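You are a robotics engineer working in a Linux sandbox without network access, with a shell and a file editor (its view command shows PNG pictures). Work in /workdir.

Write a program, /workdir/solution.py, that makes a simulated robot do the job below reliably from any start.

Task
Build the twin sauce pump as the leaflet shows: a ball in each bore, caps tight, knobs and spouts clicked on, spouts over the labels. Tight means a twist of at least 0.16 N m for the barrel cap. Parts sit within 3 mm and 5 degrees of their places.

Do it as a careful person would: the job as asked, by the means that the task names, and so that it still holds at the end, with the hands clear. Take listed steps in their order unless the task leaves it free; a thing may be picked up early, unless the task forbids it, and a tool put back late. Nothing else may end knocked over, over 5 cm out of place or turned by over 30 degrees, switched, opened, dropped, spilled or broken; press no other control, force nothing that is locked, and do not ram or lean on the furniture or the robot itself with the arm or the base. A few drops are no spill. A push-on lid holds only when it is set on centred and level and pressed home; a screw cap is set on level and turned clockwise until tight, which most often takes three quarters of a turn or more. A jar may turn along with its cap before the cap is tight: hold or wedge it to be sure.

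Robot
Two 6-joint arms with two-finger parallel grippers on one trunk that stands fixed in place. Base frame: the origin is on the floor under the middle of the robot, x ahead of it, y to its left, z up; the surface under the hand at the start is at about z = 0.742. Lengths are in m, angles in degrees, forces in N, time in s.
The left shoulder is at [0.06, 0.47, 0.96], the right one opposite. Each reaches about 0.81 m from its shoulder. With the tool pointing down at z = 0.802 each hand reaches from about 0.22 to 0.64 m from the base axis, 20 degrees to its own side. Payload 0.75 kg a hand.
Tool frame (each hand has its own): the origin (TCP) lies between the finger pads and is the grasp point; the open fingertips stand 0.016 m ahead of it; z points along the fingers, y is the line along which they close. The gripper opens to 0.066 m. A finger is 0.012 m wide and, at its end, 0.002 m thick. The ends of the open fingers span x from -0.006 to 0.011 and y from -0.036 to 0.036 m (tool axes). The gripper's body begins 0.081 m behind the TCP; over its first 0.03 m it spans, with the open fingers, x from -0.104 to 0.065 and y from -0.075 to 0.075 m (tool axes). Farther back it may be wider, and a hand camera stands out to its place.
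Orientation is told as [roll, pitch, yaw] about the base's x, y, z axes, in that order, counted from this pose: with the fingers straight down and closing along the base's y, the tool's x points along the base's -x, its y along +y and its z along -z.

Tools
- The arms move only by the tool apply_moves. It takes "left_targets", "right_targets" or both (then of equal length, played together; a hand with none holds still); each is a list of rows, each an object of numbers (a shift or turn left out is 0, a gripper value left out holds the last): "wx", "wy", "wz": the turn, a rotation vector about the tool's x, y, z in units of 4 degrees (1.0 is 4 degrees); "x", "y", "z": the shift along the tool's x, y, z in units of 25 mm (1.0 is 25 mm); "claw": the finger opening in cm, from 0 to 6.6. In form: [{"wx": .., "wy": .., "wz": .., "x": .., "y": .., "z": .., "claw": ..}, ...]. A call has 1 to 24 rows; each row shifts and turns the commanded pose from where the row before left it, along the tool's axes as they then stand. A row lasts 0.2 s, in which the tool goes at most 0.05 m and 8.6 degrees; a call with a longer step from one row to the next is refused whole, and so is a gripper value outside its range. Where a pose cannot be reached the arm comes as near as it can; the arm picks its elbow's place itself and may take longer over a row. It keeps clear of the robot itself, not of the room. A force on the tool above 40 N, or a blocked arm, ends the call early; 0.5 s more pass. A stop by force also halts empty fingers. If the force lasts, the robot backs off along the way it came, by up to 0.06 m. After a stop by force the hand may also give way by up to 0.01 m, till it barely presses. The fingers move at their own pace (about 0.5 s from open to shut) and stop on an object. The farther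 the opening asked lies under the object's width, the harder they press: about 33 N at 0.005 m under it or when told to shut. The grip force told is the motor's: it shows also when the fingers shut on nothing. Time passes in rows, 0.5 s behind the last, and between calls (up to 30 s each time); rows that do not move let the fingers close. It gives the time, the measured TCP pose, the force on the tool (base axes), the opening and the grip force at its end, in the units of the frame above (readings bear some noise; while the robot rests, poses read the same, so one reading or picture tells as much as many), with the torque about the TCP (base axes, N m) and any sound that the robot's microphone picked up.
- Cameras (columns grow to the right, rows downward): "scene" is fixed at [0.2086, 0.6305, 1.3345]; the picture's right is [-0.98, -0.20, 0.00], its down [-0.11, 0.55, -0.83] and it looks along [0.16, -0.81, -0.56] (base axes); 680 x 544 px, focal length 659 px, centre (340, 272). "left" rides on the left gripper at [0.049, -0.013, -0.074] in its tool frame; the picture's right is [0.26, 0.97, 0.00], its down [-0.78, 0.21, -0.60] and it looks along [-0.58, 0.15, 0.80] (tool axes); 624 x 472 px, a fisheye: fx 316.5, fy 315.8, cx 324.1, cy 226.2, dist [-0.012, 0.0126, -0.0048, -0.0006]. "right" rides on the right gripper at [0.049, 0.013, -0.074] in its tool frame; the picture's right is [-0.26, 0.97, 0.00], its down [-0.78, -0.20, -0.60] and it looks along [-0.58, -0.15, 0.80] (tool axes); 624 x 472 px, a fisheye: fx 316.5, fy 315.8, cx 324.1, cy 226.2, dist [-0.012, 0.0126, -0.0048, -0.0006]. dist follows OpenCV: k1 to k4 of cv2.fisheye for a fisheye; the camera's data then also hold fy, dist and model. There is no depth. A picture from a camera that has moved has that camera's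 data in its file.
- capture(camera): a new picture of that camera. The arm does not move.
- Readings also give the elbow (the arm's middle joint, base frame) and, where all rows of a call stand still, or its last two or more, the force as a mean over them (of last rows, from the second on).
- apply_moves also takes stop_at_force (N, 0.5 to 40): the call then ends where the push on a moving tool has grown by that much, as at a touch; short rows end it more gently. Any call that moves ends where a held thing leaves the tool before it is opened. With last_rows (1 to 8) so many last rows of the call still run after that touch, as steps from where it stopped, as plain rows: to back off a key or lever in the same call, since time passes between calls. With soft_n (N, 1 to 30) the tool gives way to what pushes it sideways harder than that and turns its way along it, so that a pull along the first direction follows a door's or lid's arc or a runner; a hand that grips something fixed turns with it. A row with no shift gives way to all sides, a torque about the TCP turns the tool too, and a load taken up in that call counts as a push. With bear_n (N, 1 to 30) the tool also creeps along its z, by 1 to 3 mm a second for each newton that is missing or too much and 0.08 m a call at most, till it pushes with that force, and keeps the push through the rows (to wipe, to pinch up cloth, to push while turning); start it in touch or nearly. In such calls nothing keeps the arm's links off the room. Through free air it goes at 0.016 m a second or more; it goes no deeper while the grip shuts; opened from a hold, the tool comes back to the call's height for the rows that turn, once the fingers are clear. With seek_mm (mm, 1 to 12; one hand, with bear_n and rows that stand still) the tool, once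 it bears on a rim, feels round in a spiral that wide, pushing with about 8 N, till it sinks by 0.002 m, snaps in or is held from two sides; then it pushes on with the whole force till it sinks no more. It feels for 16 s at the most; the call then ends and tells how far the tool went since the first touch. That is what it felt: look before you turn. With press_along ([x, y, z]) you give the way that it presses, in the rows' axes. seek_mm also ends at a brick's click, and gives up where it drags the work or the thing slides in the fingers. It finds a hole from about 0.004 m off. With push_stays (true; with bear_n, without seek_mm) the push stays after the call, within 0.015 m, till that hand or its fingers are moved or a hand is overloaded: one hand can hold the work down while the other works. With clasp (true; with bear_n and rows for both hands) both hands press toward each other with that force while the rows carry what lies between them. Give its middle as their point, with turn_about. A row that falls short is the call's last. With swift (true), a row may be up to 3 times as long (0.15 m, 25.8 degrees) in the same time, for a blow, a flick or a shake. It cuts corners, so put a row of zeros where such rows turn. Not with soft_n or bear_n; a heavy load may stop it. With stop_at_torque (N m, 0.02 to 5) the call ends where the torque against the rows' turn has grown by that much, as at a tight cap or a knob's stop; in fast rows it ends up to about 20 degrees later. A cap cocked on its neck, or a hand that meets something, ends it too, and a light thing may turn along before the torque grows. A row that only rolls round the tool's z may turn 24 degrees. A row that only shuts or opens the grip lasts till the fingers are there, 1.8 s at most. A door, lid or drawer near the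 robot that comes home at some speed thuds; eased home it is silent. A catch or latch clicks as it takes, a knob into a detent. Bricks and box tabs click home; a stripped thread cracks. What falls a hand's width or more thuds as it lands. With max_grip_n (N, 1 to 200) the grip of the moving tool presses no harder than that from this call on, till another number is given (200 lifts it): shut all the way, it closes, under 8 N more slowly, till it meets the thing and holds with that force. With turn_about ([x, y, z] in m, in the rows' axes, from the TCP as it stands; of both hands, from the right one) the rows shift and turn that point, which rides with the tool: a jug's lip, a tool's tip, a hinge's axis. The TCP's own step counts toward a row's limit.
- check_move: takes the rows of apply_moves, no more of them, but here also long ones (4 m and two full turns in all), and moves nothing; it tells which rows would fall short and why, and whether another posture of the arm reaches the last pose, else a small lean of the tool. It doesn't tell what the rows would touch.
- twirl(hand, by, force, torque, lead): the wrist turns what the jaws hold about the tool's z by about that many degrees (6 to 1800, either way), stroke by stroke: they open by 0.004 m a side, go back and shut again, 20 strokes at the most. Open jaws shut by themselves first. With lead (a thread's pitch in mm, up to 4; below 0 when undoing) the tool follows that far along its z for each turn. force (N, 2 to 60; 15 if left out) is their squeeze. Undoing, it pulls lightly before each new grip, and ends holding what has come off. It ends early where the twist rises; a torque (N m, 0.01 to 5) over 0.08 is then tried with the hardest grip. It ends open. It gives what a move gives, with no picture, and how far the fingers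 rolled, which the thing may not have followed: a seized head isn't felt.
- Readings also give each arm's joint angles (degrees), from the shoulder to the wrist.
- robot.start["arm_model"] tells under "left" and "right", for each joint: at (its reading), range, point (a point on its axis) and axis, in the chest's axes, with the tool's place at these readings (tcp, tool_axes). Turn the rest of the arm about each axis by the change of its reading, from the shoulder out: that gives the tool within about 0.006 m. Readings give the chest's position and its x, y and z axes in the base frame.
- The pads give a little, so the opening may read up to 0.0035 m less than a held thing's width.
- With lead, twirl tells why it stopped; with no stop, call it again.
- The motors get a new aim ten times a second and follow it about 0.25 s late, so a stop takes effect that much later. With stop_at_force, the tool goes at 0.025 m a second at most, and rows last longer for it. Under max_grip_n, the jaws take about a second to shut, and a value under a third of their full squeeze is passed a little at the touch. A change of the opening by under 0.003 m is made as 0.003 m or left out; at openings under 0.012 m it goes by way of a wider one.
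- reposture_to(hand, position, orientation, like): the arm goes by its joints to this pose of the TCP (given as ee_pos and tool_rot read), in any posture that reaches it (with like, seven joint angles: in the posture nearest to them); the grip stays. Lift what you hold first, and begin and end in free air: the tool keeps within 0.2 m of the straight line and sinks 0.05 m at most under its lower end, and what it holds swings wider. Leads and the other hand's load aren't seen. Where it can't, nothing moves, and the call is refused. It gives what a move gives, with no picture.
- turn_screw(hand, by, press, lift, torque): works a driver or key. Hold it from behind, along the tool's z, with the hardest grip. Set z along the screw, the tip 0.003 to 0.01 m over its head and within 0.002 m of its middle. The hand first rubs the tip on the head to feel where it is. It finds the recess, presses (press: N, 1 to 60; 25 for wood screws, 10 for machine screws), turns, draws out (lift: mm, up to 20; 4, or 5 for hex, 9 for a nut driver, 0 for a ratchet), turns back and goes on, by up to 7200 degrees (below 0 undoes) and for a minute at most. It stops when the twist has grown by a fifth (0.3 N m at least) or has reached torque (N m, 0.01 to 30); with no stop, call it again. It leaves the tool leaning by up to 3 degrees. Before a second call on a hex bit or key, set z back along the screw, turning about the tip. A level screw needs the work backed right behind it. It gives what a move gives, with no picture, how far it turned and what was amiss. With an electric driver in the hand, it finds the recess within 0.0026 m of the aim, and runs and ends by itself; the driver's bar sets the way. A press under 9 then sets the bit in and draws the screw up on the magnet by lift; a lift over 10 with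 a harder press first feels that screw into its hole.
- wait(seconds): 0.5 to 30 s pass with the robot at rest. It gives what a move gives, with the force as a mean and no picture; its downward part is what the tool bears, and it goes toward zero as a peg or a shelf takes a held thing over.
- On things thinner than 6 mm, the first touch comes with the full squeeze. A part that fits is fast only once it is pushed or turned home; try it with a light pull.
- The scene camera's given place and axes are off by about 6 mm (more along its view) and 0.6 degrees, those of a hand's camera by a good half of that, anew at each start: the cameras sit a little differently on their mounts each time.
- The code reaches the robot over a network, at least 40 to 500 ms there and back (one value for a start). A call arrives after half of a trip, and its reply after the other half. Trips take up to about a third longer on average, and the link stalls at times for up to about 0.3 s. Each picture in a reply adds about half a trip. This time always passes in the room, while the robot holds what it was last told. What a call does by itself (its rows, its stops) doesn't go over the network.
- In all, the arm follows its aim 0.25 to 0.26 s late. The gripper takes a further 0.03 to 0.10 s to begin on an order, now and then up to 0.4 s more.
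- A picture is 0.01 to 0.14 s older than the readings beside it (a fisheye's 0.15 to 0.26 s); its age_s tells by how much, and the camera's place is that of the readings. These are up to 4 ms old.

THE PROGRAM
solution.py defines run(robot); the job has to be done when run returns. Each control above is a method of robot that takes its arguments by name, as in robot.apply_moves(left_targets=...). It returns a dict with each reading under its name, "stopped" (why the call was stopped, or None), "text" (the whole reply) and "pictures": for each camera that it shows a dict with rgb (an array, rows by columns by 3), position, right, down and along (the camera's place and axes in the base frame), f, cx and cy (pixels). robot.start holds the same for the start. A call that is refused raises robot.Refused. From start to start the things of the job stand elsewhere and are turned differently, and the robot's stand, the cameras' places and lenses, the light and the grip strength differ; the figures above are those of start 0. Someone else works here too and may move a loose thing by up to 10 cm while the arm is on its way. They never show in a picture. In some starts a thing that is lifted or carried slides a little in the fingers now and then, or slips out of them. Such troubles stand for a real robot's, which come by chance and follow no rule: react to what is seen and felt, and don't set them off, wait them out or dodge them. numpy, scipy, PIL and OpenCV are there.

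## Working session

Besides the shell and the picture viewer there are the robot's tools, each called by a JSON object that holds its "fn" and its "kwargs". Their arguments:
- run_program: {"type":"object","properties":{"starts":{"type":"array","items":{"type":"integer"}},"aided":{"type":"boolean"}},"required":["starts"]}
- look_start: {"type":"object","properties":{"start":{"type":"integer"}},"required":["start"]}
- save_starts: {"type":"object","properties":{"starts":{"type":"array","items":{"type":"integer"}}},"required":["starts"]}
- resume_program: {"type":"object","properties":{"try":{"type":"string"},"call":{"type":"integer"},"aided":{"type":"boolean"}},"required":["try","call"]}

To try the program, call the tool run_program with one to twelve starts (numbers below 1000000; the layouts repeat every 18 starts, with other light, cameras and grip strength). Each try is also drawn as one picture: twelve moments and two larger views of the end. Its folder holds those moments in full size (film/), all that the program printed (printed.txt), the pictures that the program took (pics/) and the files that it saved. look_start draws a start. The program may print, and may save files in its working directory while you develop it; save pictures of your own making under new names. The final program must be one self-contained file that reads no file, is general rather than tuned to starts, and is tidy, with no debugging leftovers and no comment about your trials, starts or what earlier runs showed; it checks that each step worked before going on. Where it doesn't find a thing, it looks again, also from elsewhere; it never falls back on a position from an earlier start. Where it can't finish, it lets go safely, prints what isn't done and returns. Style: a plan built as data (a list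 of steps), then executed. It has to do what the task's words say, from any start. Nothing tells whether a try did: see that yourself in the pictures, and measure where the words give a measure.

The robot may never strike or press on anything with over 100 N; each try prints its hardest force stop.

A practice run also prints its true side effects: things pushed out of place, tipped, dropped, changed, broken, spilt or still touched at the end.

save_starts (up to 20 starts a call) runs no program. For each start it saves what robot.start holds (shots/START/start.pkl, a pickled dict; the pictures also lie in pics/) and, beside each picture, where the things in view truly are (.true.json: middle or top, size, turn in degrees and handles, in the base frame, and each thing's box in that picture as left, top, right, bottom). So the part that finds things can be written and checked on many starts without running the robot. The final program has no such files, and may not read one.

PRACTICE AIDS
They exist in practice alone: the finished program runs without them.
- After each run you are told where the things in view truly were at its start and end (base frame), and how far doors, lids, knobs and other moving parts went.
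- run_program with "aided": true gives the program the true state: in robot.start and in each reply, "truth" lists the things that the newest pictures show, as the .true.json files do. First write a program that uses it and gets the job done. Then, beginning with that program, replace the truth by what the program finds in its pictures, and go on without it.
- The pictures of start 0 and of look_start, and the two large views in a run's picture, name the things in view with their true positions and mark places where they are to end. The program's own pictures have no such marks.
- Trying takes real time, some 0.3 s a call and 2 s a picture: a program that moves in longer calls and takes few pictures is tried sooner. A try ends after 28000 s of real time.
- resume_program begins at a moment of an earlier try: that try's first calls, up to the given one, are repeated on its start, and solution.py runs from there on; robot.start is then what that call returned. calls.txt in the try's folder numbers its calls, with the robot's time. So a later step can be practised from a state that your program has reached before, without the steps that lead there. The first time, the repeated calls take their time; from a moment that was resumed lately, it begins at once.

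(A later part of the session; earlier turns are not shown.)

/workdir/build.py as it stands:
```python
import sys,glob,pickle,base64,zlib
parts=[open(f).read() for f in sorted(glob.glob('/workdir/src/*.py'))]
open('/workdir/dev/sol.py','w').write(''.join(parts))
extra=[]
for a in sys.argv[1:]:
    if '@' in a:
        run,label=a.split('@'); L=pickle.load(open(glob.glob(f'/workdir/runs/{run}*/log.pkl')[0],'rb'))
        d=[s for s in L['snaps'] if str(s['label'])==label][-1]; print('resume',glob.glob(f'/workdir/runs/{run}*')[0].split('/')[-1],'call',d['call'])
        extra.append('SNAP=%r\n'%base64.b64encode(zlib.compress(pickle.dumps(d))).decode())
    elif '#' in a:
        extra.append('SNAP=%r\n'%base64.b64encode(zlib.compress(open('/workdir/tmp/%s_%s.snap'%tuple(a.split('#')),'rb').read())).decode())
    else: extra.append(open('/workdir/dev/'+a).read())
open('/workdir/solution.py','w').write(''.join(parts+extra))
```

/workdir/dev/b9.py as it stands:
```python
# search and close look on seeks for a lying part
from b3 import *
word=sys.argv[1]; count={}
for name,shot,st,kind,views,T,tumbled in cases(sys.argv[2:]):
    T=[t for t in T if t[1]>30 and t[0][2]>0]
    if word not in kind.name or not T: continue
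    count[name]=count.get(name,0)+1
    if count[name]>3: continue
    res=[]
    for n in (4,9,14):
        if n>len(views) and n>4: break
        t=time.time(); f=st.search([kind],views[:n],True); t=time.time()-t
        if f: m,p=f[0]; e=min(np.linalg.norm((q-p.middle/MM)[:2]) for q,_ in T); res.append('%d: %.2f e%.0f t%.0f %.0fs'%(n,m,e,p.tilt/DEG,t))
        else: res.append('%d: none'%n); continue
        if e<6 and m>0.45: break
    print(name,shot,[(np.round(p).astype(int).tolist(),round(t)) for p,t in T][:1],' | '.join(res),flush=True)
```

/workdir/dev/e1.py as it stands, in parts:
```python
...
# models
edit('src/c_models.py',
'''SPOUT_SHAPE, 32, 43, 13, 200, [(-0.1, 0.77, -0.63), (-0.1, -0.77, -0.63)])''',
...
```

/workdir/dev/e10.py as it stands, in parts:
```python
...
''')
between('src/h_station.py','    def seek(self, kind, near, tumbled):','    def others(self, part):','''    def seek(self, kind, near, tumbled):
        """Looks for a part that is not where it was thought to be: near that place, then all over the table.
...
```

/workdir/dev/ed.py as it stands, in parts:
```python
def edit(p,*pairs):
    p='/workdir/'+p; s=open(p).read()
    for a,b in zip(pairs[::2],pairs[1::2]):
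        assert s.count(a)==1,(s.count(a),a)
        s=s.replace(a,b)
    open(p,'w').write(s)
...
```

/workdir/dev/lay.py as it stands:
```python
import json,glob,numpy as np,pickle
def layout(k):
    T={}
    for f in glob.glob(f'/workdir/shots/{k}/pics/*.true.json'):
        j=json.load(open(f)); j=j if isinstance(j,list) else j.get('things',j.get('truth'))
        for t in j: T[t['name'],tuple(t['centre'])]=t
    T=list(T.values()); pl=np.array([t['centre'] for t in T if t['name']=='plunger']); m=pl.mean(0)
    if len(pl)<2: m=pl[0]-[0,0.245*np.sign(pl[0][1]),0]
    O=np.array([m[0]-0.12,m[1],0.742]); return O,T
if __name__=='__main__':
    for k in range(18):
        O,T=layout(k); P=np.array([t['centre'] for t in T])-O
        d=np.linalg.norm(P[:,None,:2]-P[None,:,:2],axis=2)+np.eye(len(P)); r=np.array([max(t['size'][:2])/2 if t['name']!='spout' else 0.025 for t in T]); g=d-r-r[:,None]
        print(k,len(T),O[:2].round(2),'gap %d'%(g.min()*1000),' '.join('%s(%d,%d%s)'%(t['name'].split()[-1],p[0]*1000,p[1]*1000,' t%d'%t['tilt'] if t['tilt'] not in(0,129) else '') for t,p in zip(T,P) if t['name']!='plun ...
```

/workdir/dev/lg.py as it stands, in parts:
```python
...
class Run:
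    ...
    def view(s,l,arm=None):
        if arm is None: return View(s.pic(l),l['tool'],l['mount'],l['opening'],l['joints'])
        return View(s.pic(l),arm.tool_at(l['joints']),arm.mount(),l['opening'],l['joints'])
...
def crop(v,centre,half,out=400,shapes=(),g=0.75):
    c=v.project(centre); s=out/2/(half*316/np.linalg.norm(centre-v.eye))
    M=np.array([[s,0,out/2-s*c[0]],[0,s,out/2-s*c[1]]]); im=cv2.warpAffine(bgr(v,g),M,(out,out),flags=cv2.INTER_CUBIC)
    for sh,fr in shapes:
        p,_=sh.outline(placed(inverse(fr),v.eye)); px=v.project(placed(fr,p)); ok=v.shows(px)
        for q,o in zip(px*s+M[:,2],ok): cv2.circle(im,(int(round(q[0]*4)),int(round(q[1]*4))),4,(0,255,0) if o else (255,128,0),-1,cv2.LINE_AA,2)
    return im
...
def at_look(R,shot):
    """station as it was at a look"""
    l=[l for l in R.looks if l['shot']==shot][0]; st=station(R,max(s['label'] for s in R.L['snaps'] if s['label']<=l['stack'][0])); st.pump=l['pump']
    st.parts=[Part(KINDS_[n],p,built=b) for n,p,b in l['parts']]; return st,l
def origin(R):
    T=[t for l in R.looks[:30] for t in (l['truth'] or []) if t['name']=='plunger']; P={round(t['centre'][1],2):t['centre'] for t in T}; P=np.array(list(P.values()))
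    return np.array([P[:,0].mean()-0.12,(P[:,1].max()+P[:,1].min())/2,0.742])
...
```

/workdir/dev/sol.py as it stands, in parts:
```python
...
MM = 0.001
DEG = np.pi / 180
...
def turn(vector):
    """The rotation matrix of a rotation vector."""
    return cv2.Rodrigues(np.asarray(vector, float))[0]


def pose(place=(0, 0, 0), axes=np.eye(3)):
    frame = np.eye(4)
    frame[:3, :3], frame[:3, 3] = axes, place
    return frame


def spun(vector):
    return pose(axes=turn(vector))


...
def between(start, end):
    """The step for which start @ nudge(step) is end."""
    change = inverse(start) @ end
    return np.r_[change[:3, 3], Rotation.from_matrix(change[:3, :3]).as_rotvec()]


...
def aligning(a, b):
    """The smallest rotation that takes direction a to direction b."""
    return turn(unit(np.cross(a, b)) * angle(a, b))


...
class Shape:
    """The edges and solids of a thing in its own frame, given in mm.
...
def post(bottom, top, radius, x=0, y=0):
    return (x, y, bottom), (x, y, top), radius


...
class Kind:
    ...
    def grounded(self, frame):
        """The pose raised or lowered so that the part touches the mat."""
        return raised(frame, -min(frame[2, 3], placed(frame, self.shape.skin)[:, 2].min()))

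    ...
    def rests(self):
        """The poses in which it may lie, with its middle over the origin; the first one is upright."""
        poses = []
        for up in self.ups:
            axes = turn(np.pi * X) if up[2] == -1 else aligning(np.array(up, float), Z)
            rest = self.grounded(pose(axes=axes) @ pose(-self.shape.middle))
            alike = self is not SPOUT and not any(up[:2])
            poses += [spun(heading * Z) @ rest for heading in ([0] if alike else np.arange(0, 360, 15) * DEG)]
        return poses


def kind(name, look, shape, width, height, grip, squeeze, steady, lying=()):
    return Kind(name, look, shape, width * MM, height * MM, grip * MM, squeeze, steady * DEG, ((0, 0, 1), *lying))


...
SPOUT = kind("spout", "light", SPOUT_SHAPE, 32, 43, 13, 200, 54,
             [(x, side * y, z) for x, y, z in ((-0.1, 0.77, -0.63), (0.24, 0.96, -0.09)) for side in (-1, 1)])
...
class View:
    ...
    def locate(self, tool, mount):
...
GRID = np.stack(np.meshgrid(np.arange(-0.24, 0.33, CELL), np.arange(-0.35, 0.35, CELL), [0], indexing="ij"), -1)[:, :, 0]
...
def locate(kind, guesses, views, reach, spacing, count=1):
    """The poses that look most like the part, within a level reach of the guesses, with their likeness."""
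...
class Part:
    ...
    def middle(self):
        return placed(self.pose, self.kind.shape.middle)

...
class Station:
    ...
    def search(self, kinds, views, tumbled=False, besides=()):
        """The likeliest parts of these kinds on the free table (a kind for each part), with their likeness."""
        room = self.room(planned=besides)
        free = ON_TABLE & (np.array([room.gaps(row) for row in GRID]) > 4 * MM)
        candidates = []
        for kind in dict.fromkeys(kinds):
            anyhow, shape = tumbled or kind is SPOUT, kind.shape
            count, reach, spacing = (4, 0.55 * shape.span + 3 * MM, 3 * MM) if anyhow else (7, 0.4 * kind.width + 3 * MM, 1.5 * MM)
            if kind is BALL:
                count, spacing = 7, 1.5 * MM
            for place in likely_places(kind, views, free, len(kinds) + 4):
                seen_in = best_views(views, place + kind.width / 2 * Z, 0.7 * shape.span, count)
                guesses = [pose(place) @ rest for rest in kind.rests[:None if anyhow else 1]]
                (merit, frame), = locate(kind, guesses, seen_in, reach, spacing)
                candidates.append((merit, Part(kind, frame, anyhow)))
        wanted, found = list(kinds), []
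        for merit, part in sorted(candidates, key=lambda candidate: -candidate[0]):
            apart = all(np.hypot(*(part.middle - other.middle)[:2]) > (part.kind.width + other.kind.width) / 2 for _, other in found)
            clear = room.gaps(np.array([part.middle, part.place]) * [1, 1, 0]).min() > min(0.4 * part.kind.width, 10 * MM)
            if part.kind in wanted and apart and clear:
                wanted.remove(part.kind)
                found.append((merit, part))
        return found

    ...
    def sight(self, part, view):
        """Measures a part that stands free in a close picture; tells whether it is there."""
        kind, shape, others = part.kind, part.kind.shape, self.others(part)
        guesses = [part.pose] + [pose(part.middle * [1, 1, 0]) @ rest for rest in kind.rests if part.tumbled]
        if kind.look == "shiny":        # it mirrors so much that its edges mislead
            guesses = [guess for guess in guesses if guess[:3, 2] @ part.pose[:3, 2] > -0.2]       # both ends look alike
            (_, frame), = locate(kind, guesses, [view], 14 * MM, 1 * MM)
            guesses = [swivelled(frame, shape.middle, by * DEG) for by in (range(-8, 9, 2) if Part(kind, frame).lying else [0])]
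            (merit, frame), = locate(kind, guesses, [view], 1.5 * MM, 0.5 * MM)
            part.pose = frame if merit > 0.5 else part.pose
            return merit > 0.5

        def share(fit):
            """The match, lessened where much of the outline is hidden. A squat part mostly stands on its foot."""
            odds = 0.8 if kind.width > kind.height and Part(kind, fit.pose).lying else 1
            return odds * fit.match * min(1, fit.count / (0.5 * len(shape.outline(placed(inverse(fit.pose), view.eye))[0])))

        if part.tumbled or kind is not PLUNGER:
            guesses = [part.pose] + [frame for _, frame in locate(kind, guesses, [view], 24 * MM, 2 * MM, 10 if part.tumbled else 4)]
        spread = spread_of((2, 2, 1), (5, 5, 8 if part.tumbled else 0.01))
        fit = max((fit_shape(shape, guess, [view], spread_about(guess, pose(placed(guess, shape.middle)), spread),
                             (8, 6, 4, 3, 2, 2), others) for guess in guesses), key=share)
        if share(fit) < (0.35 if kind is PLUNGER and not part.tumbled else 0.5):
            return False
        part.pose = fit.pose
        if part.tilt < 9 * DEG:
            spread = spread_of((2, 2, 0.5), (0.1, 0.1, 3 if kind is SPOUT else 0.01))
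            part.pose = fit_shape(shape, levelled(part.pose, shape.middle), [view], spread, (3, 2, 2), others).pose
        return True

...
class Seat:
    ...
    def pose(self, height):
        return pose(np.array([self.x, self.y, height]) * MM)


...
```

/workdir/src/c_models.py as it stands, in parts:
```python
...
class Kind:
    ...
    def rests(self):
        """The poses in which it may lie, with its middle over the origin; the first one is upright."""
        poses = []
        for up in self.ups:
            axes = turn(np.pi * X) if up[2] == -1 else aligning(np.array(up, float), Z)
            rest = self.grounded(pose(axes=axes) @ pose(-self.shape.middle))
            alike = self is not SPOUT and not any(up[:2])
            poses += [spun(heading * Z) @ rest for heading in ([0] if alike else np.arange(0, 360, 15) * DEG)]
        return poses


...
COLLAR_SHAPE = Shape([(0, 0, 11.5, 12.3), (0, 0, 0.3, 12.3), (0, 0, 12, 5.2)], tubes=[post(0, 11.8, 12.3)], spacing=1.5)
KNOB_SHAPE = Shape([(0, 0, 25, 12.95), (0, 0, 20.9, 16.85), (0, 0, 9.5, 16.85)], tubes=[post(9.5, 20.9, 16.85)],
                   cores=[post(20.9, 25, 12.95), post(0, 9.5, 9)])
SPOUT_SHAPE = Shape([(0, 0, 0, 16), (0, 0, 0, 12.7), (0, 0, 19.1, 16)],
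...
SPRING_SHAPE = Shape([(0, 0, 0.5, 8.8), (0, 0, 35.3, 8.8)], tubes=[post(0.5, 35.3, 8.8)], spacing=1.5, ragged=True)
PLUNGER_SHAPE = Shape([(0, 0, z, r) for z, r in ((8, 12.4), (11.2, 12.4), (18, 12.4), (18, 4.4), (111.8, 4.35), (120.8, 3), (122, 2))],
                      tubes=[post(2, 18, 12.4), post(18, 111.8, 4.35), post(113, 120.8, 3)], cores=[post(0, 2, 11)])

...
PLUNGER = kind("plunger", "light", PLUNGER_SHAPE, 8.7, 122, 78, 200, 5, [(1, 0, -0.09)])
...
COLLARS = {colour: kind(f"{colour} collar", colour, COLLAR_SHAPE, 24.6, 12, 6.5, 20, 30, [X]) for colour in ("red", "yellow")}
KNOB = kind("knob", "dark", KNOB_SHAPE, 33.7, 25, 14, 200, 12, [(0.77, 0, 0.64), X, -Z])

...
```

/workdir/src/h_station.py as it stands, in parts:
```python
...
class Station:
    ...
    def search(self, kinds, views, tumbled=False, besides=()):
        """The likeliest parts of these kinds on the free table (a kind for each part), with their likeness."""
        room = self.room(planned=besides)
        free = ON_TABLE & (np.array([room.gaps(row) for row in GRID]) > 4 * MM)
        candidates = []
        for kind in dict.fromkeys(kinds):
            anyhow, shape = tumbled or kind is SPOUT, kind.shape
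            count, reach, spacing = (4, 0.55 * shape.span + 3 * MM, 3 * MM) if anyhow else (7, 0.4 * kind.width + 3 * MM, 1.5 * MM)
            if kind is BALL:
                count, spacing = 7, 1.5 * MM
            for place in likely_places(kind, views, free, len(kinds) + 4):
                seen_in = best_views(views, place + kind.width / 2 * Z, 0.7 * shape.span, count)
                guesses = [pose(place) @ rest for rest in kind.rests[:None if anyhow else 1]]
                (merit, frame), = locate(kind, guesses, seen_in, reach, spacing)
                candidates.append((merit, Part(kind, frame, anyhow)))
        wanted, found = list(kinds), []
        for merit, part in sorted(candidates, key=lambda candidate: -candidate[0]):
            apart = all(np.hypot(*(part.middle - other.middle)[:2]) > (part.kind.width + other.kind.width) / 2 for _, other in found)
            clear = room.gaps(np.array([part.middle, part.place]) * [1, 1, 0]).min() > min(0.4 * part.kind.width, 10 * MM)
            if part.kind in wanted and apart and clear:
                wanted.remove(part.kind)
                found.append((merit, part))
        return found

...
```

View /workdir/tmp/a.png

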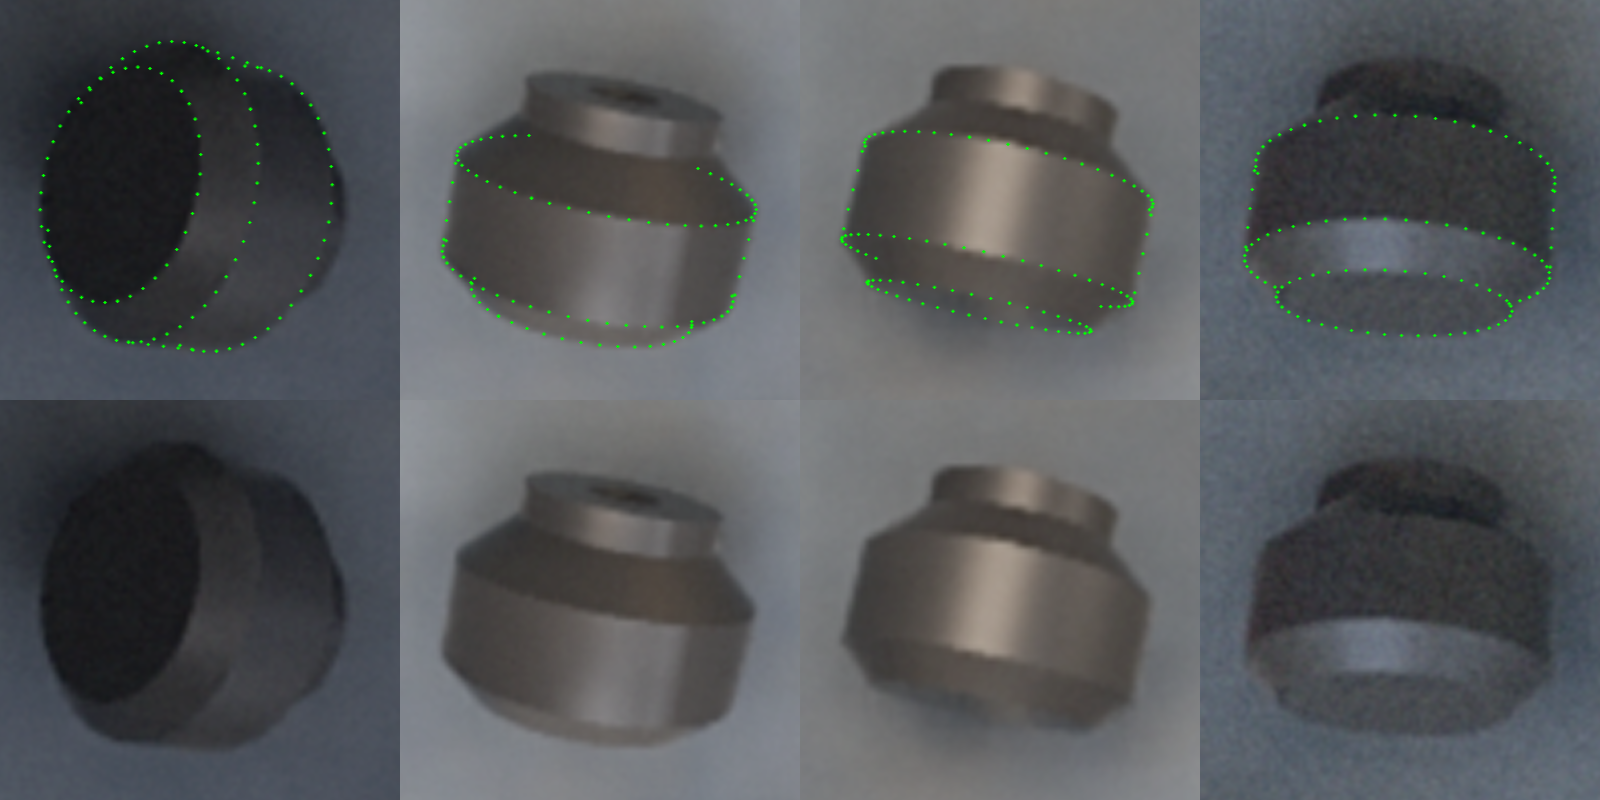

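```bash
cd /workdir/dev; cp -r ../src ../tmp/src_044; cat > /tmp/e.py <<'E'
from ed import *
edit('src/c_models.py',
'''KNOB_SHAPE = Shape([(0, 0, 25, 12.95), (0, 0, 20.9, 16.85), (0, 0, 9.5, 16.85)], tubes=[post(9.5, 20.9, 16.85)],
                   cores=[post(20.9, 25, 12.95), post(0, 9.5, 9)])''',
'''KNOB_SHAPE = Shape([(0, 0, 25, 12.95), (0, 0, 20.9, 16.85), (0, 0, 9.5, 16.85), (0, 0, 0, 10.7)],
                   tubes=[post(9.5, 20.9, 16.85), post(0, 4, 10.7)], cores=[post(20.9, 25, 12.95), post(4, 9.5, 11.5)])''',
'''PLUNGER_SHAPE = Shape([(0, 0, z, r) for z, r in ((8, 12.4), (11.2, 12.4), (18, 12.4), (18, 4.4), (111.8, 4.35), (120.8, 3), (122, 2))],
''','''PLUNGER_SHAPE = Shape([(0, 0, z, r) for z, r in ((0.3, 11.7), (8, 12.4), (11.2, 12.4), (18, 12.4), (18, 4.4), (111.8, 4.35),
                                                 (120.8, 3), (122, 2))],
''',
'(0.77, 0, 0.64)','(0.81, 0, 0.59)',
'''            poses += [spun(heading * Z) @ rest for heading in ([0] if alike else np.arange(0, 360, 15) * DEG)]
''','''            headings = [0] if alike else np.arange(0, 360, 4 if self is PLUNGER else 15) * DEG
            poses += [spun(heading * Z) @ rest for heading in headings]
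''')
E
python3 /tmp/e.py 2>&1 || PYTHONPATH=. python3 /tmp/e.py; cd ..; python3 build.py; cd dev; time python3 b11.py plunger true;  python3 b11.py knob true
```

```text
Traceback (most recent call last):
  File "/tmp/e.py", line 1, in <module>
    from ed import *
ModuleNotFoundError: No module named 'ed'
113 40 p ok t95/95 e1 90:0.65 || 113 64 p ok t95/95 e1 90:0.63
113 82 p ok t96/95 e1 90:0.61 || 113 100 p ok t95/95 e1 90:0.61
113 101 t ok t97/95 e0 90:0.74 || 200 42 p ok t95/95 e0 90:0.59
200 43 t ok t97/95 e1 90:0.55 || 200 45 t ok t95/95 e1 90:0.63
207 64 p ok t95/95 e1 90:0.57 || 207 81 p ok t96/95 e0 90:0.54
207 100 p NO t95/95 e2 90:0.50 || 207 117 p ok t95/95 e1 90:0.60
207 133 p ok t95/95 e0 90:0.54 || 207 150 p ok t96/95 e1 90:0.55
207 178 p ok t96/95 e1 90:0.57 || 214 42 p ok t95/95 e1 90:0.57
214 66 p ok t95/95 e1 90:0.57 || 214 74 p NO t95/95 e4 90:0.49
214 91 p ok t95/95 e2 90:0.50 || 214 108 p ok t95/95 e2 90:0.52
214 125 p ok t96/95 e1 90:0.52 || 214 142 p NO t95/95 e4 90:0.49
216 52 p ok t95/95 e1 90:0.65 || 216 69 p ok t95/95 e1 90:0.71
216 87 p ok t95/95 e1 90:0.65 || 216 104 p ok t96/95 e0 90:0.70
216 121 p ok t95/95 e0 90:0.71 || 216 139 p ok t95/95 e0 90:0.69
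216 157 p ok t95/95 e0 90:0.71 || 216 175 p ok t96/95 e0 90:0.65
113 181 p ok t55/54 e0 0:0.48 45:0.81 180:0.46 || 113 182 t ok t55/54 e1 0:0.18 45:0.78 180:0.26
113 184 t ok t58/59 e0 45:0.89 || 200 127 p NO t180/90 e1 0:0.27 45:0.39 180:0.34
200 148 p NO t180/90 e6 0:0.29 45:0.40 180:0.31 || 200 172 p NO t180/90 e1 0:0.27 45:0.29 180:0.31
200 192 p ok t90/90 e0 0:0.31 45:0.41 90:0.88 180:0.36 || 200 193 t ok t90/90 e0 0:0.35 45:0.40 90:0.72 180:0.45
210 118 p ok t54/54 e0 0:0.42 45:0.89 180:0.39 || 210 139 p NO t50/54 e12 0:0.39 45:0.38 180:0.37
210 169 p ok t54/54 e0 0:0.39 45:0.87 180:0.35 || 210 177 p ok t54/54 e1 0:0.43 45:0.83 180:0.44
210 198 p ok t54/54 e0 0:0.40 45:0.77 180:0.41 || 210 220 p NO t50/54 e13 0:0.46 45:0.40 180:0.42
210 240 p ok t54/54 e0 0:0.39 45:0.79 180:0.45 || 210 262 p ok t54/54 e0 0:0.43 45:0.76 180:0.44
210 263 t ok t55/54 e0 0:0.40 45:0.77 180:0.45 || 210 265 t ok t54/54 e1 0:0.42 45:0.90 180:0.43
real	0m32.252s
user	0m33.722s
sys	0m0.672s
```

```bash
cd /workdir/dev; grep -n "rests" ../src/*.py *.py | grep -v "^sol.py"; cat > /tmp/e.py <<'E'
from ed import *
between('src/c_models.py','''        """The poses in which it may lie, with''','\n\ndef kind(','''        """For each way that it may lie, its poses with the middle over the origin. The first way is upright."""
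        ways = []
        for up in self.ups:
            axes = turn(np.pi * X) if up[2] == -1 else aligning(np.array(up, float), Z)
            rest = self.grounded(pose(axes=axes) @ pose(-self.shape.middle))
            alike = self is not SPOUT and not any(up[:2])
            headings = [0] if alike else np.arange(0, 360, 4 if self is PLUNGER else 15) * DEG
            ways.append([spun(heading * Z) @ rest for heading in headings])
        return ways
''')
edit('src/h_station.py',
'''[pose(place) @ rest for rest in kind.rests[:None if anyhow else 1]]''','''[pose(place) @ rest for way in kind.rests[:None if anyhow else 1] for rest in way]''',
'''        guesses = [part.pose] + [pose(part.middle * [1, 1, 0]) @ rest for rest in kind.rests if part.tumbled]
''','''        ways = [[part.pose]] + [[pose(part.middle * [1, 1, 0]) @ rest for rest in way] for way in kind.rests if part.tumbled]
''',
'''[guess for guess in guesses if guess[:3, 2] @ part.pose[:3, 2] > -0.2]       # both''','''[guess for way in ways for guess in way if guess[:3, 2] @ part.pose[:3, 2] > -0.2]      # both''',
'''        if part.tumbled or kind is not PLUNGER:
            guesses = [part.pose] + [frame for _, frame in locate(kind, guesses, [view], 24 * MM, 2 * MM, 10 if part.tumbled else 4)]
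''','''        guesses = [part.pose]
        if part.tumbled or kind is not PLUNGER:
            guesses += [frame for way in ways for _, frame in locate(kind, way, [view], 24 * MM, 2 * MM, min(4 * len(way), 16))]
''',
'''(0.35 if kind is PLUNGER and not part.tumbled else 0.5)''','''(0.5 if kind is not PLUNGER else 0.45 if part.tumbled else 0.35)''')
E
PYTHONPATH=. python3 /tmp/e.py; cd ..; python3 build.py; cd dev; (time python3 b11.py knob true; python3 b11.py knob up;  python3 b11.py knob false) > ../tmp/k.txt 2>&1 & (python3 b11.py plunger true; python3 b11.py plunger up;  python3 b11.py plunger false) > ../tmp/p.txt 2>&1; wait; cat ../tmp/k.txt ../tmp/p.txt
```

```text
../src/c_models.py:44:    def rests(self):
../src/e_arm.py:259:        """From now on, presses a point of the hand down on what it rests on with this force (N)."""
../src/h_station.py:177:                guesses = [pose(place) @ rest for rest in kind.rests[:None if anyhow else 1]]
../src/h_station.py:239:        guesses = [part.pose] + [pose(part.middle * [1, 1, 0]) @ rest for rest in kind.rests if part.tumbled]
b7.py:11:        c=np.r_[rng.uniform(-0.17,0.1),rng.uniform(-0.27,0.27),0]; part.pose=pose(c)@kind.rests[1+rng.integers(len(kind.rests)-1)]
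e1.py:108:                merit, frame = locate(kind, [pose(place) @ rest for rest in kind.rests[:None if anyhow else 1]], seen_in, reach, spacing)
e1.py:159:            rests = [pose(part.middle * [1, 1, 0]) @ rest for rest in kind.rests]
e1.py:160:            located = [locate(kind, [guess], [view], 24 * MM, 2 * MM) for guess in guesses + rests]
e2.py:17:'''                merit, frame = locate(kind, [pose(place) @ rest for rest in kind.rests[:None if anyhow else 1]], seen_in, reach, spacing)
e2.py:18:''','''                guesses = [pose(place) @ rest for rest in kind.rests[:None if anyhow else 1]]
e2.py:22:between('src/h_station.py','        guesses = [part.pose]\n        if part.tumbled','        spread = spread_of((2, 2, 1)','''        guesses = [part.pose] + [pose(part.middle * [1, 1, 0]) @ rest for rest in kind.rests if part.tumbled]
t34.py:12:            m,F=locate(kd,[pose(p)@r for r in kd.rests],best,*((21*MM,3*MM) if kd is SPOUT else (0.4*kd.width+3*MM,1.5*MM))); c=placed(F,kd.shape.middle)
t43.py:17:    k=kinds[0]; return [(0.8,Part(k,pose(s.working.tool[:3,3]*[0,1,0]+[-0.13,0,0])@k.rests[np.random.randint(1,24)],True))]
113 181 p ok t55/54 e0 0:0.48 45:0.81 90:0.36 180:0.46 || 113 182 t ok t55/54 e0 0:0.18 45:0.80 90:0.46 180:0.26
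113 184 t ok t58/59 e0 0:0.39 45:0.89 90:0.42 180:0.30 || 200 127 p ok t90/90 e0 0:0.27 45:0.41 90:0.84 180:0.34
200 148 p ok t90/90 e0 0:0.29 45:0.40 90:0.86 180:0.31 || 200 172 p ok t90/90 e0 0:0.27 45:0.41 90:0.88 180:0.31
200 192 p ok t90/90 e0 0:0.31 45:0.42 90:0.88 180:0.36 || 200 193 t ok t90/90 e0 0:0.35 45:0.44 90:0.72 180:0.45
210 118 p ok t54/54 e0 0:0.42 45:0.89 90:0.41 180:0.39 || 210 139 p ok t54/54 e1 0:0.39 45:0.79 90:0.42 180:0.37
210 169 p ok t54/54 e0 0:0.39 45:0.87 90:0.39 180:0.35 || 210 177 p ok t54/54 e1 0:0.43 45:0.83 90:0.42 180:0.44
210 198 p ok t54/54 e0 0:0.40 45:0.82 90:0.36 180:0.41 || 210 220 p ok t54/54 e0 0:0.46 45:0.82 90:0.47 180:0.42
210 240 p ok t54/54 e0 0:0.39 45:0.80 90:0.39 180:0.45 || 210 262 p ok t54/54 e0 0:0.43 45:0.76 90:0.45 180:0.44
210 263 t ok t55/54 e0 0:0.40 45:0.77 90:0.45 180:0.45 || 210 265 t ok t54/54 e1 0:0.42 45:0.90 90:0.31 180:0.43

real	0m28.551s
user	0m28.038s
sys	0m0.156s
113 171 t ok t0/0 e0 0:0.80 45:0.40 90:0.42 180:0.51 || 113 175 t ok t0/0 e1 0:0.90 45:0.44 90:0.40 180:0.45
113 186 t ok t0/0 e1 0:0.87 45:0.46 90:0.37 180:0.46 || 113 187 t ok t0/0 e1 0:0.82 45:0.45 90:0.37 180:0.44
200 117 t ok t0/0 e1 0:0.91 45:0.39 90:0.36 180:0.52 || 200 121 t ok t0/0 e1 0:0.92 45:0.48 90:0.40 180:0.53
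200 195 t ok t0/0 e0 0:0.94 45:0.47 90:0.44 180:0.44 || 200 196 t ok t0/0 e0 0:0.90 45:0.43 90:0.42 180:0.45
210 108 t ok t0/0 e1 0:0.94 45:0.48 90:0.37 180:0.71 || 210 112 t ok t9/9 e1 0:0.92 45:0.39 90:0.44 180:0.37
210 267 t ok t0/0 e1 0:0.90 45:0.49 90:0.45 180:0.50
200 128 p NO t50/90 e58 0:0.19 45:0.33 90:0.35 180:0.44 || 200 135 p NO t90/90 e209 0:0.46 45:0.54 90:0.46 180:0.49
200 142 p NO t90/0 e246 0:0.35 45:0.49 90:0.40 180:0.56 || 200 159 p NO t90/0 e388 0:0.18 45:0.20 90:0.44 180:0.19
200 161 t NO t91/90 e191 0:0.24 45:0.30 90:0.25 180:0.16 || 200 167 t NO t93/90 e87 0:0.24 45:0.48 90:0.27 180:0.21
200 174 p NO t50/90 e134 0:0.13 45:0.24 90:0.47 180:0.12 || 200 186 p NO t90/90 e103 0:0.25 45:0.16 90:0.47 180:0.19
210 120 p NO t50/54 e149 0:0.22 45:0.44 90:0.23 180:0.24 || 210 132 p NO t50/0 e170 0:0.18 45:0.26 90:0.38 180:0.19
210 134 p NO t50/54 e68 0:0.30 45:0.27 90:0.35 180:0.39 || 210 141 p ok t0/0 e300 0:0.57 45:0.53 90:0.55 180:0.51
210 147 p NO t90/0 e178 0:0.43 45:0.20 90:0.19 180:0.43 || 210 149 p NO t90/0 e315 0:0.48 45:0.60 90:0.58 180:0.57
210 155 p NO t50/0 e248 0:0.13 45:0.19 90:0.46 180:0.12 || 210 157 p NO t90/0 e247 0:0.31 45:0.23 90:0.45 180:0.19
210 170 p NO t50/54 e154 0:0.20 45:0.41 90:0.23 180:0.17 || 210 178 p ok t62/0 e291 0:0.51 45:0.64 90:0.59 180:0.46
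210 190 p NO t90/54 e197 0:0.26 45:0.21 90:0.45 180:0.21 || 210 192 p NO t50/54 e162 0:0.37 45:0.47 90:0.20 180:0.15
210 200 p ok t62/0 e291 0:0.51 45:0.70 90:0.60 180:0.50 || 210 212 p NO t90/54 e194 0:0.22 45:0.21 90:0.47 180:0.20
210 214 p NO t50/54 e163 0:0.20 45:0.48 90:0.21 180:0.12 || 210 232 p NO t180/54 e192 0:0.17 45:0.20 90:0.44 180:0.23
210 234 p NO t50/54 e162 0:0.37 45:0.48 90:0.19 180:0.18 || 210 242 p NO t90/0 e137 0:0.11 45:0.40 90:0.32 180:0.13
210 254 p NO t90/0 e173 0:0.25 45:0.25 90:0.34 180:0.26 || 210 256 p NO t50/54 e159 0:0.25 45:0.39 90:0.21 180:0.15
113 40 p ok t95/95 e1 0:0.17 90:0.65 || 113 64 p ok t95/95 e1 0:0.13 90:0.63
113 82 p ok t96/95 e1 0:0.16 90:0.61 || 113 100 p ok t95/95 e1 0:0.13 90:0.61
113 101 t ok t97/95 e0 0:0.13 90:0.74 || 200 42 p ok t95/95 e0 0:0.16 90:0.59
200 43 t ok t97/95 e1 0:0.20 90:0.55 || 200 45 t ok t95/95 e1 0:0.31 90:0.63
207 64 p ok t95/95 e1 0:0.18 90:0.57 || 207 81 p ok t96/95 e0 0:0.18 90:0.54
207 100 p ok t98/95 e11 0:0.17 90:0.50 || 207 117 p ok t95/95 e1 0:0.21 90:0.60
207 133 p ok t95/95 e0 0:0.24 90:0.54 || 207 150 p ok t96/95 e1 0:0.16 90:0.55
207 178 p ok t96/95 e1 0:0.16 90:0.57 || 214 42 p ok t95/95 e1 0:0.22 90:0.57
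214 66 p ok t95/95 e1 0:0.24 90:0.57 || 214 74 p ok t95/95 e2 0:0.26 90:0.49
214 91 p ok t95/95 e2 0:0.24 90:0.50 || 214 108 p ok t95/95 e2 0:0.22 90:0.52
214 125 p ok t96/95 e1 0:0.23 90:0.52 || 214 142 p ok t96/95 e2 0:0.22 90:0.49
216 52 p ok t95/95 e1 0:0.15 90:0.65 || 216 69 p ok t95/95 e1 0:0.25 90:0.71
216 87 p ok t95/95 e1 0:0.25 90:0.65 || 216 104 p ok t96/95 e0 0:0.22 90:0.70
216 121 p ok t95/95 e0 0:0.22 90:0.71 || 216 139 p ok t95/95 e0 0:0.21 90:0.69
216 157 p ok t95/95 e0 0:0.18 90:0.71 || 216 175 p ok t96/95 e0 0:0.20 90:0.65
113 33 t ok t0/0 e1 0:0.78 90:0.51 || 113 54 t ok t0/0 e1 0:0.77 90:0.34
113 56 t ok t0/0 e1 0:0.74 90:0.30 || 113 103 t ok t0/0 e1 0:0.82 90:0.41
200 31 t ok t0/0 e1 0:0.75 90:0.53 || 200 35 t ok t0/0 e1 0:0.61 90:0.42
200 47 t ok t0/0 e1 0:0.79 90:0.26 || 205 31 t ok t0/0 e1 0:0.74 90:0.38
205 58 t ok t0/0 e1 0:0.84 90:0.35 || 207 31 t ok t0/0 e1 0:0.75 90:0.49
207 51 t ok t0/0 e2 0:0.68 90:0.41 || 207 53 t ok t0/0 e1 0:0.74 90:0.28
207 55 p ok t0/0 e0 0:0.78 90:0.20 || 207 56 t ok t0/0 e0 0:0.77 90:0.25
210 30 t ok t0/0 e0 0:0.76 90:0.53 || 210 34 t ok t0/0 e1 0:0.87 90:0.37
214 31 t ok t0/0 e0 0:0.69 90:0.43 || 214 35 t ok t0/0 e1 0:0.68 90:0.40
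216 31 t ok t0/0 e1 0:0.84 90:0.29 || 216 35 t ok t0/0 e0 0:0.71 90:0.43
113 35 p NO t0/0 e324 0:0.27 90:0.38 || 113 53 p NO t95/95 e184 0:0.34 90:0.34
113 93 p NO t0/0 e105 0:0.15 90:0.30 || 205 33 p NO t0/95 e177 0:0.27 90:0.45
205 44 p ok t93/95 e169 0:0.16 90:0.47 || 205 76 p NO t95/0 e112 0:0.24 90:0.30
205 94 p NO t95/0 e186 0:0.25 90:0.34 || 205 127 p NO t95/0 e116 0:0.19 90:0.30
205 160 p NO t95/0 e127 0:0.26 90:0.31 || 207 33 p NO t0/89 e101 0:0.27 90:0.39
207 50 p NO t95/0 e95 0:0.14 90:0.24 || 207 93 p NO t95/0 e190 0:0.16 90:0.36
207 144 p NO t95/0 e122 0:0.22 90:0.29 || 207 179 p NO t95/0 e189 0:0.11 90:0.31
214 48 p ok t91/95 e226 0:0.37 90:0.64 || 214 67 p NO t95/0 e64 0:0.22 90:0.22
214 102 p NO t95/0 e67 0:0.22 90:0.28 || 214 153 p NO t95/0 e67 0:0.21 90:0.26
216 54 p NO t95/95 e184 0:0.22 90:0.27 || 216 88 p NO t95/95 e182 0:0.21 90:0.32
216 123 p NO t95/95 e180 0:0.23 90:0.27 || 216 158 p NO t0/0 e158 0:0.10 90:0.29
```

```bash
cd /workdir/dev; (timeout 550 python3 b9.py plunger 044_start113 044_start200 044_start207 044_start214 044_start216 > ../tmp/p.txt 2>&1 &  timeout 550 python3 b9.py knob 044_start113 044_start200 044_start210 > ../tmp/k.txt 2>&1; wait); cat ../tmp/p.txt ../tmp/k.txt
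cat > /tmp/v.py <<'E'
from lg import *
ims=[]
for name,shot,word in (('044_start214',48,'plunger'),('044_start205',44,'plunger'),('044_start210',141,'knob'),('044_start210',200,'knob')):
    R=Run(name+'/'); st,l=at_look(R,shot); v=R.view(l); part=st.parts[-1]; part.tumbled=True; st.sight(part,v); print(part.kind.name,part.middle/MM)
    ims.append(crop(v,part.middle,0.08,400,[(part.kind.shape,part.pose)]))
cv2.imwrite('../tmp/a.png',np.hstack(ims))
E
PYTHONPATH=. python3 /tmp/v.py
```

```text
044_start113 36 [([-29, -134, 9], 95)] 4: 0.54 e4 t95 7s
044_start113 41 [([-29, -134, 9], 95)] 4: 0.64 e3 t95 6s
044_start113 60 [([-29, -134, 9], 95)] 4: 0.66 e10 t95 4s
044_start200 38 [([-25, -243, 9], 95)] 4: 0.60 e1 t95 6s
044_start207 34 [([45, 177, 14], 89)] 4: 0.64 e1 t95 10s
044_start207 40 [([-22, 157, 9], 95)] 4: 0.61 e2 t95 10s
044_start207 60 [([-22, 157, 9], 95)] 4: 0.70 e3 t95 7s
044_start214 38 [([-30, 127, 9], 95)] 4: 0.56 e3 t95 6s
044_start214 43 [([-30, 127, 9], 95)] 4: 0.52 e2 t95 5s
044_start214 52 [([-30, 127, 9], 95)] 4: 0.28 e235 t95 7s | 9: 0.26 e200 t95 8s | 14: 0.50 e1 t95 15s
044_start216 38 [([-78, -192, 9], 95)] 4: 0.54 e1 t95 6s
044_start216 55 [([-78, -192, 9], 95)] 4: 0.36 e363 t95 4s | 9: 0.63 e0 t95 6s
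044_start216 73 [([-78, -192, 9], 95)] 4: 0.36 e356 t95 4s | 9: 0.59 e1 t95 7s
044_start113 177 [([-129, 7, 16], 54)] 4: 0.67 e1 t54 2s
044_start200 123 [([24, 228, 17], 90)] 4: 0.61 e1 t0 2s
044_start200 130 [([24, 228, 17], 90)] 4: 0.63 e1 t0 2s
044_start200 137 [([24, 228, 17], 90)] 4: 0.49 e551 t90 2s
044_start210 114 [([14, -228, 16], 54)] 4: 0.68 e1 t0 2s
044_start210 121 [([14, -228, 16], 54)] 4: 0.65 e1 t0 2s
044_start210 127 [([14, -228, 16], 54)] 4: 0.40 e475 t54 2sTraceback (most recent call last):
  File "/tmp/v.py", line 1, in <module>
    from lg import *
  File "/workdir/dev/lg.py", line 1, in <module>
    from sol import *
  File "/workdir/dev/sol.py", line 11, in <module>
    import cv2
ModuleNotFoundError: No module named 'cv2'
```

View /workdir/tmp/a.png

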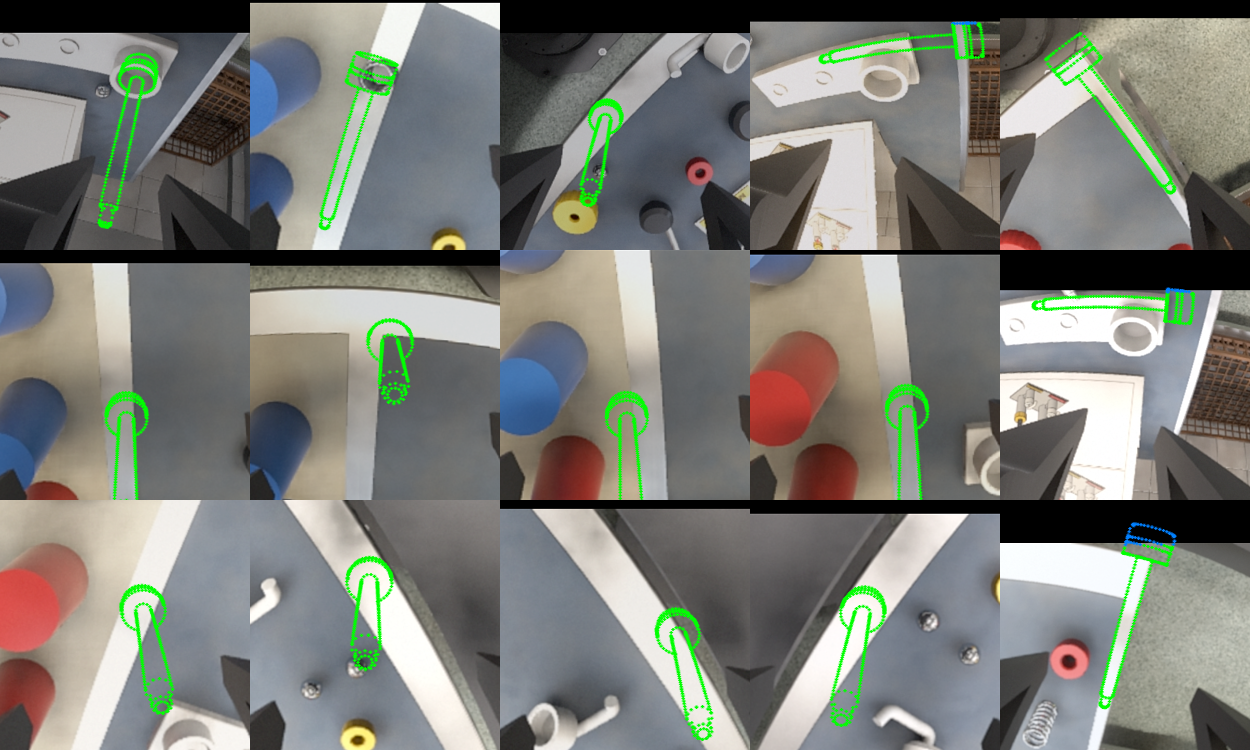

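```bash
cd /workdir/dev; cp /tmp/v.py v9.py; python3 v9.py; grep -n "ON_TABLE" ../src/*.py
```

```text
plunger [-170.6  304.2    8.3]
plunger [-159.8  306.2    8.5]
knob [144.8 325.1  12.8]
knob [121.4 324.5  16. ]
../src/h_station.py:13:ON_TABLE = (GRID[..., 0] > -0.215) & (np.abs(GRID[..., 1]) < 0.322)
../src/h_station.py:168:        free = ON_TABLE & (np.array([room.gaps(row) for row in GRID]) > 4 * MM)
```

View /workdir/tmp/a.png

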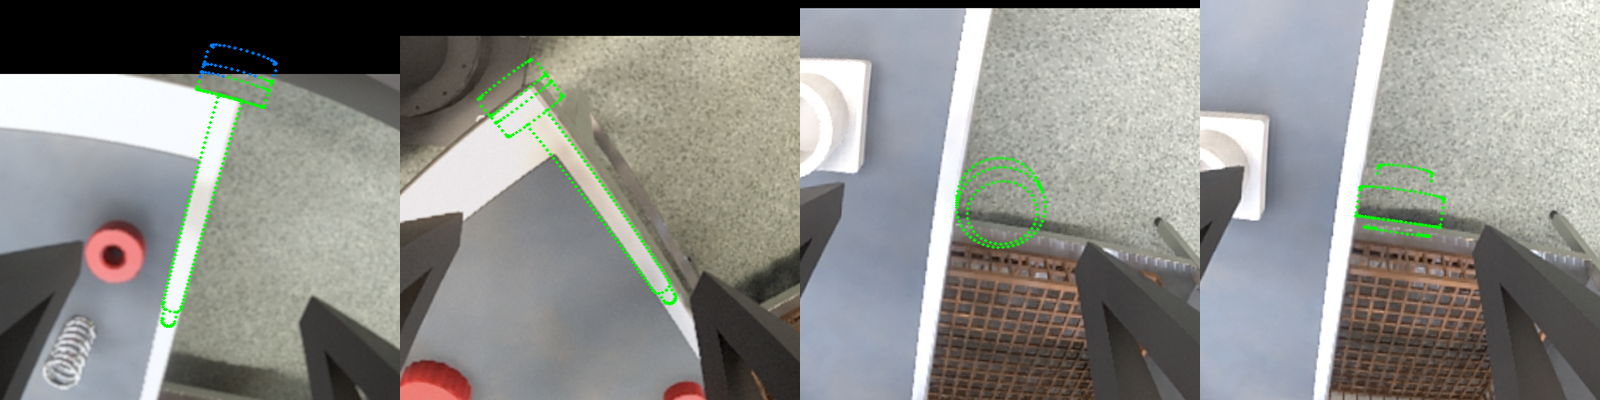

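```bash
cd /workdir/dev; cat > e11.py <<'E'
from ed import *
edit('src/h_station.py',
'''ON_TABLE = (GRID[..., 0] > -0.215) & (np.abs(GRID[..., 1]) < 0.322)
''','''MAT_Y = 0.298
ON_TABLE = (GRID[..., 0] > -0.215) & (np.abs(GRID[..., 1]) < MAT_Y + 24 * MM)
''',
'''if part.kind in wanted and apart and clear:''','''if part.kind in wanted and apart and clear and abs(part.middle[1]) < MAT_Y:''')
edit('dev/t43.py','k.rests[np.random.randint(1,24)]','k.rests[1][np.random.randint(0,23)]')
E
python3 e11.py; cd ..; python3 build.py; cd dev; python3 - <<'E'
import lay,numpy as np
m=[]
for k in range(18):
    O,T=lay.layout(k); m.append(max(abs(t['centre'][1]-O[1]) for t in T if abs(t['centre'][1]-O[1])<0.4))
print(np.round(m,3))
E
cat b5.py; cat b6.py; ls ../runs | tr '\n' ' '
```

```text
[0.268 0.298 0.298 0.291 0.281 0.311 0.298 0.294 0.278 0.293 0.299 0.288
 0.304 0.306 0.263 0.311 0.284 0.279]
# survey on logged runs: rank of the true places among the candidates, and result of search
from lg import *
import sys,sol
ALL=[BALL]*4+[SPOUT,SPRING,KNOB]*2+[*CAPS.values(),*COLLARS.values()]
for d in sorted(sum([glob.glob('/workdir/runs/%s*/log.pkl'%r) for r in sys.argv[1:]],[])):
    name=d.split('/')[-2]; R=Run(name+'/')
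    if R.L['first'] or not R.L['snaps']: continue
    old=station(R,1); A={h:R.arm(h) for h in('left','right')}
    L=[l for l in R.looks if l['tag']=='cal' and 'find_pump' not in l['stack']]; views=[R.view(l,A[l['hand']]) for l in L]
    st=station(R,1); st.parts=[p for p in st.parts if p.kind is PLUNGER]; out=[]; bad=[]
    for looks in (("red", "yellow"), ("dark", "light"), ("shiny",)):
        if looks[0]=='dark':
            room=st.room(); free=ON_TABLE&(np.array([room.gaps(r) for r in GRID])>4*MM); P=likely_places(KNOB,views,free,8)
            for q in old.parts:
                if q.kind is KNOB: e=np.linalg.norm((P-q.middle)[:,:2],axis=1); out.append('k%d:%.0f'%(e.argmin(),e.min()/MM))
        F=st.search([k for k in ALL if k.look in looks],views); st.parts+=[p for _,p in F]
        for m,p in F:
            e=min(np.linalg.norm((p.middle-q.middle)[:2]) for q in old.parts if q.kind is p.kind)/MM
            if e>4: bad.append((p.kind.name,round(m,2),round(e)))
            if p.kind is KNOB: out.append('%.2f'%m)
    print(name,len(st.parts),' '.join(out),bad,flush=True)
# close looks judged as tumbled: best share for each way of lying
from lg import *
import sys,sol
F=[]; _fs=sol.fit_shape
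def fs(shape,g,views,*a,**k):
    f=_fs(shape,g,views,*a,**k); F.append((f,f.match*min(1,f.count/(0.5*len(shape.outline(placed(inverse(f.pose),views[0].eye))[0]))))); return f
sol.fit_shape=fs
words=sys.argv[1].split(',')
for d in sorted(sum([glob.glob('/workdir/runs/%s*/log.pkl'%r) for r in sys.argv[2:]],[])):
    name=d.split('/')[-2]; R=Run(name+'/')
    for l in R.looks:
        if not l['truth'] or not (l['stack'][-1]=='take' or l['stack'][-2:]==('seek','peer')): continue
        st,_=at_look(R,l['shot']); v=R.view(l)
        aim=placed(l['tool'],[0,0,0.1]) if l['stack'][-1]=='peer' else placed(l['tool'],HOLD)
        loose=[p for p in st.parts if not p.built]
        if not loose: continue
        if l['stack'][-1]=='peer':
            part=st.parts[-1]
            if part.built or np.linalg.norm(v.project(part.middle)-v.project(aim))>25 or np.linalg.norm(part.middle-v.eye)>0.22: continue
        else: part=min(loose,key=lambda p:np.linalg.norm((p.place-aim)[:2]))
        word=part.kind.name.split()[-1]
        if word not in words: continue
        part.tumbled=True; F.clear(); ok=st.sight(part,v); best={}
        for f,s in F:
            c=int(round(angle(f.pose[:3,2],Z)/DEG/45))*45; best[c]=max(best.get(c,0),s)
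        p,tilt=min(truths(R,l,word),key=lambda t:np.linalg.norm((t[0]-part.middle/MM)[:2]),default=(np.full(3,999.),0))
        print(name[4:],l['shot'],l['stack'][-1],word,'ok' if ok else 'NO','tilt %.0f/%.0f e%.0f'%(part.tilt/DEG,tilt,np.linalg.norm((p-part.middle/MM)[:2])),' '.join('%d:%.2f'%x for x in sorted(best.items())),flush=True)
002_start1 003_start0 004_start0 005_start1 005_start10 005_start2 006_start0 007_start0 007_start5 007_start9 008_start0 008_start5 009_start0 009_start5 010_start0 010_start3 010_start5 011_start0 012_start0 013_start0 014_start0 015_start0 016_start0 017_start0 018_start0 019_start0 020_start0 021_start0 022_start0 023_start0 024_start0 025_start0 026_start0 027_start1 027_start12 027_start13 027_start14 027_start15 027_start16 027_start2 027_start4 027_start6 027_start7 027_start8 027_start9 028_start0 029_start1 029_start3 029_start9 030_start0 030_start10 030_start11 030_start17 030_start2 030_start3 030_start5 030_start6 030_start7 031_start1 031_start12 031_start13 031_start14 031_start15 031_start16 031_start4 031_start5 031_start6 031_start7 031_start8 031_start9 032_start1 032_start12 032_start15 032_start16 032_start17 032_start5 032_start6 032_start7 032_start8 032_start9 033_start17 034_start8 035_start8 036_start8 037_start17 038_start8 039_start18 039_start19 039_start20 039_start21 039_start22 039_start23 039_start26 039_start28 039_start29 039_start34 039_start35 040_start100 040_start101 040_start102 040_start103 040_start104 040_start105 040_start106 040_start107 040_start108 040_start109 040_start113 042_start113 042_start200 042_start205 042_start207 042_start210 042_start214 042_start216 043_start104 043_start113 043_start200 043_start205 043_start207 043_start210 043_start214 043_start216 044_start113 044_start200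 044_start205 044_start207 044_start210 044_start214 044_start216 
```

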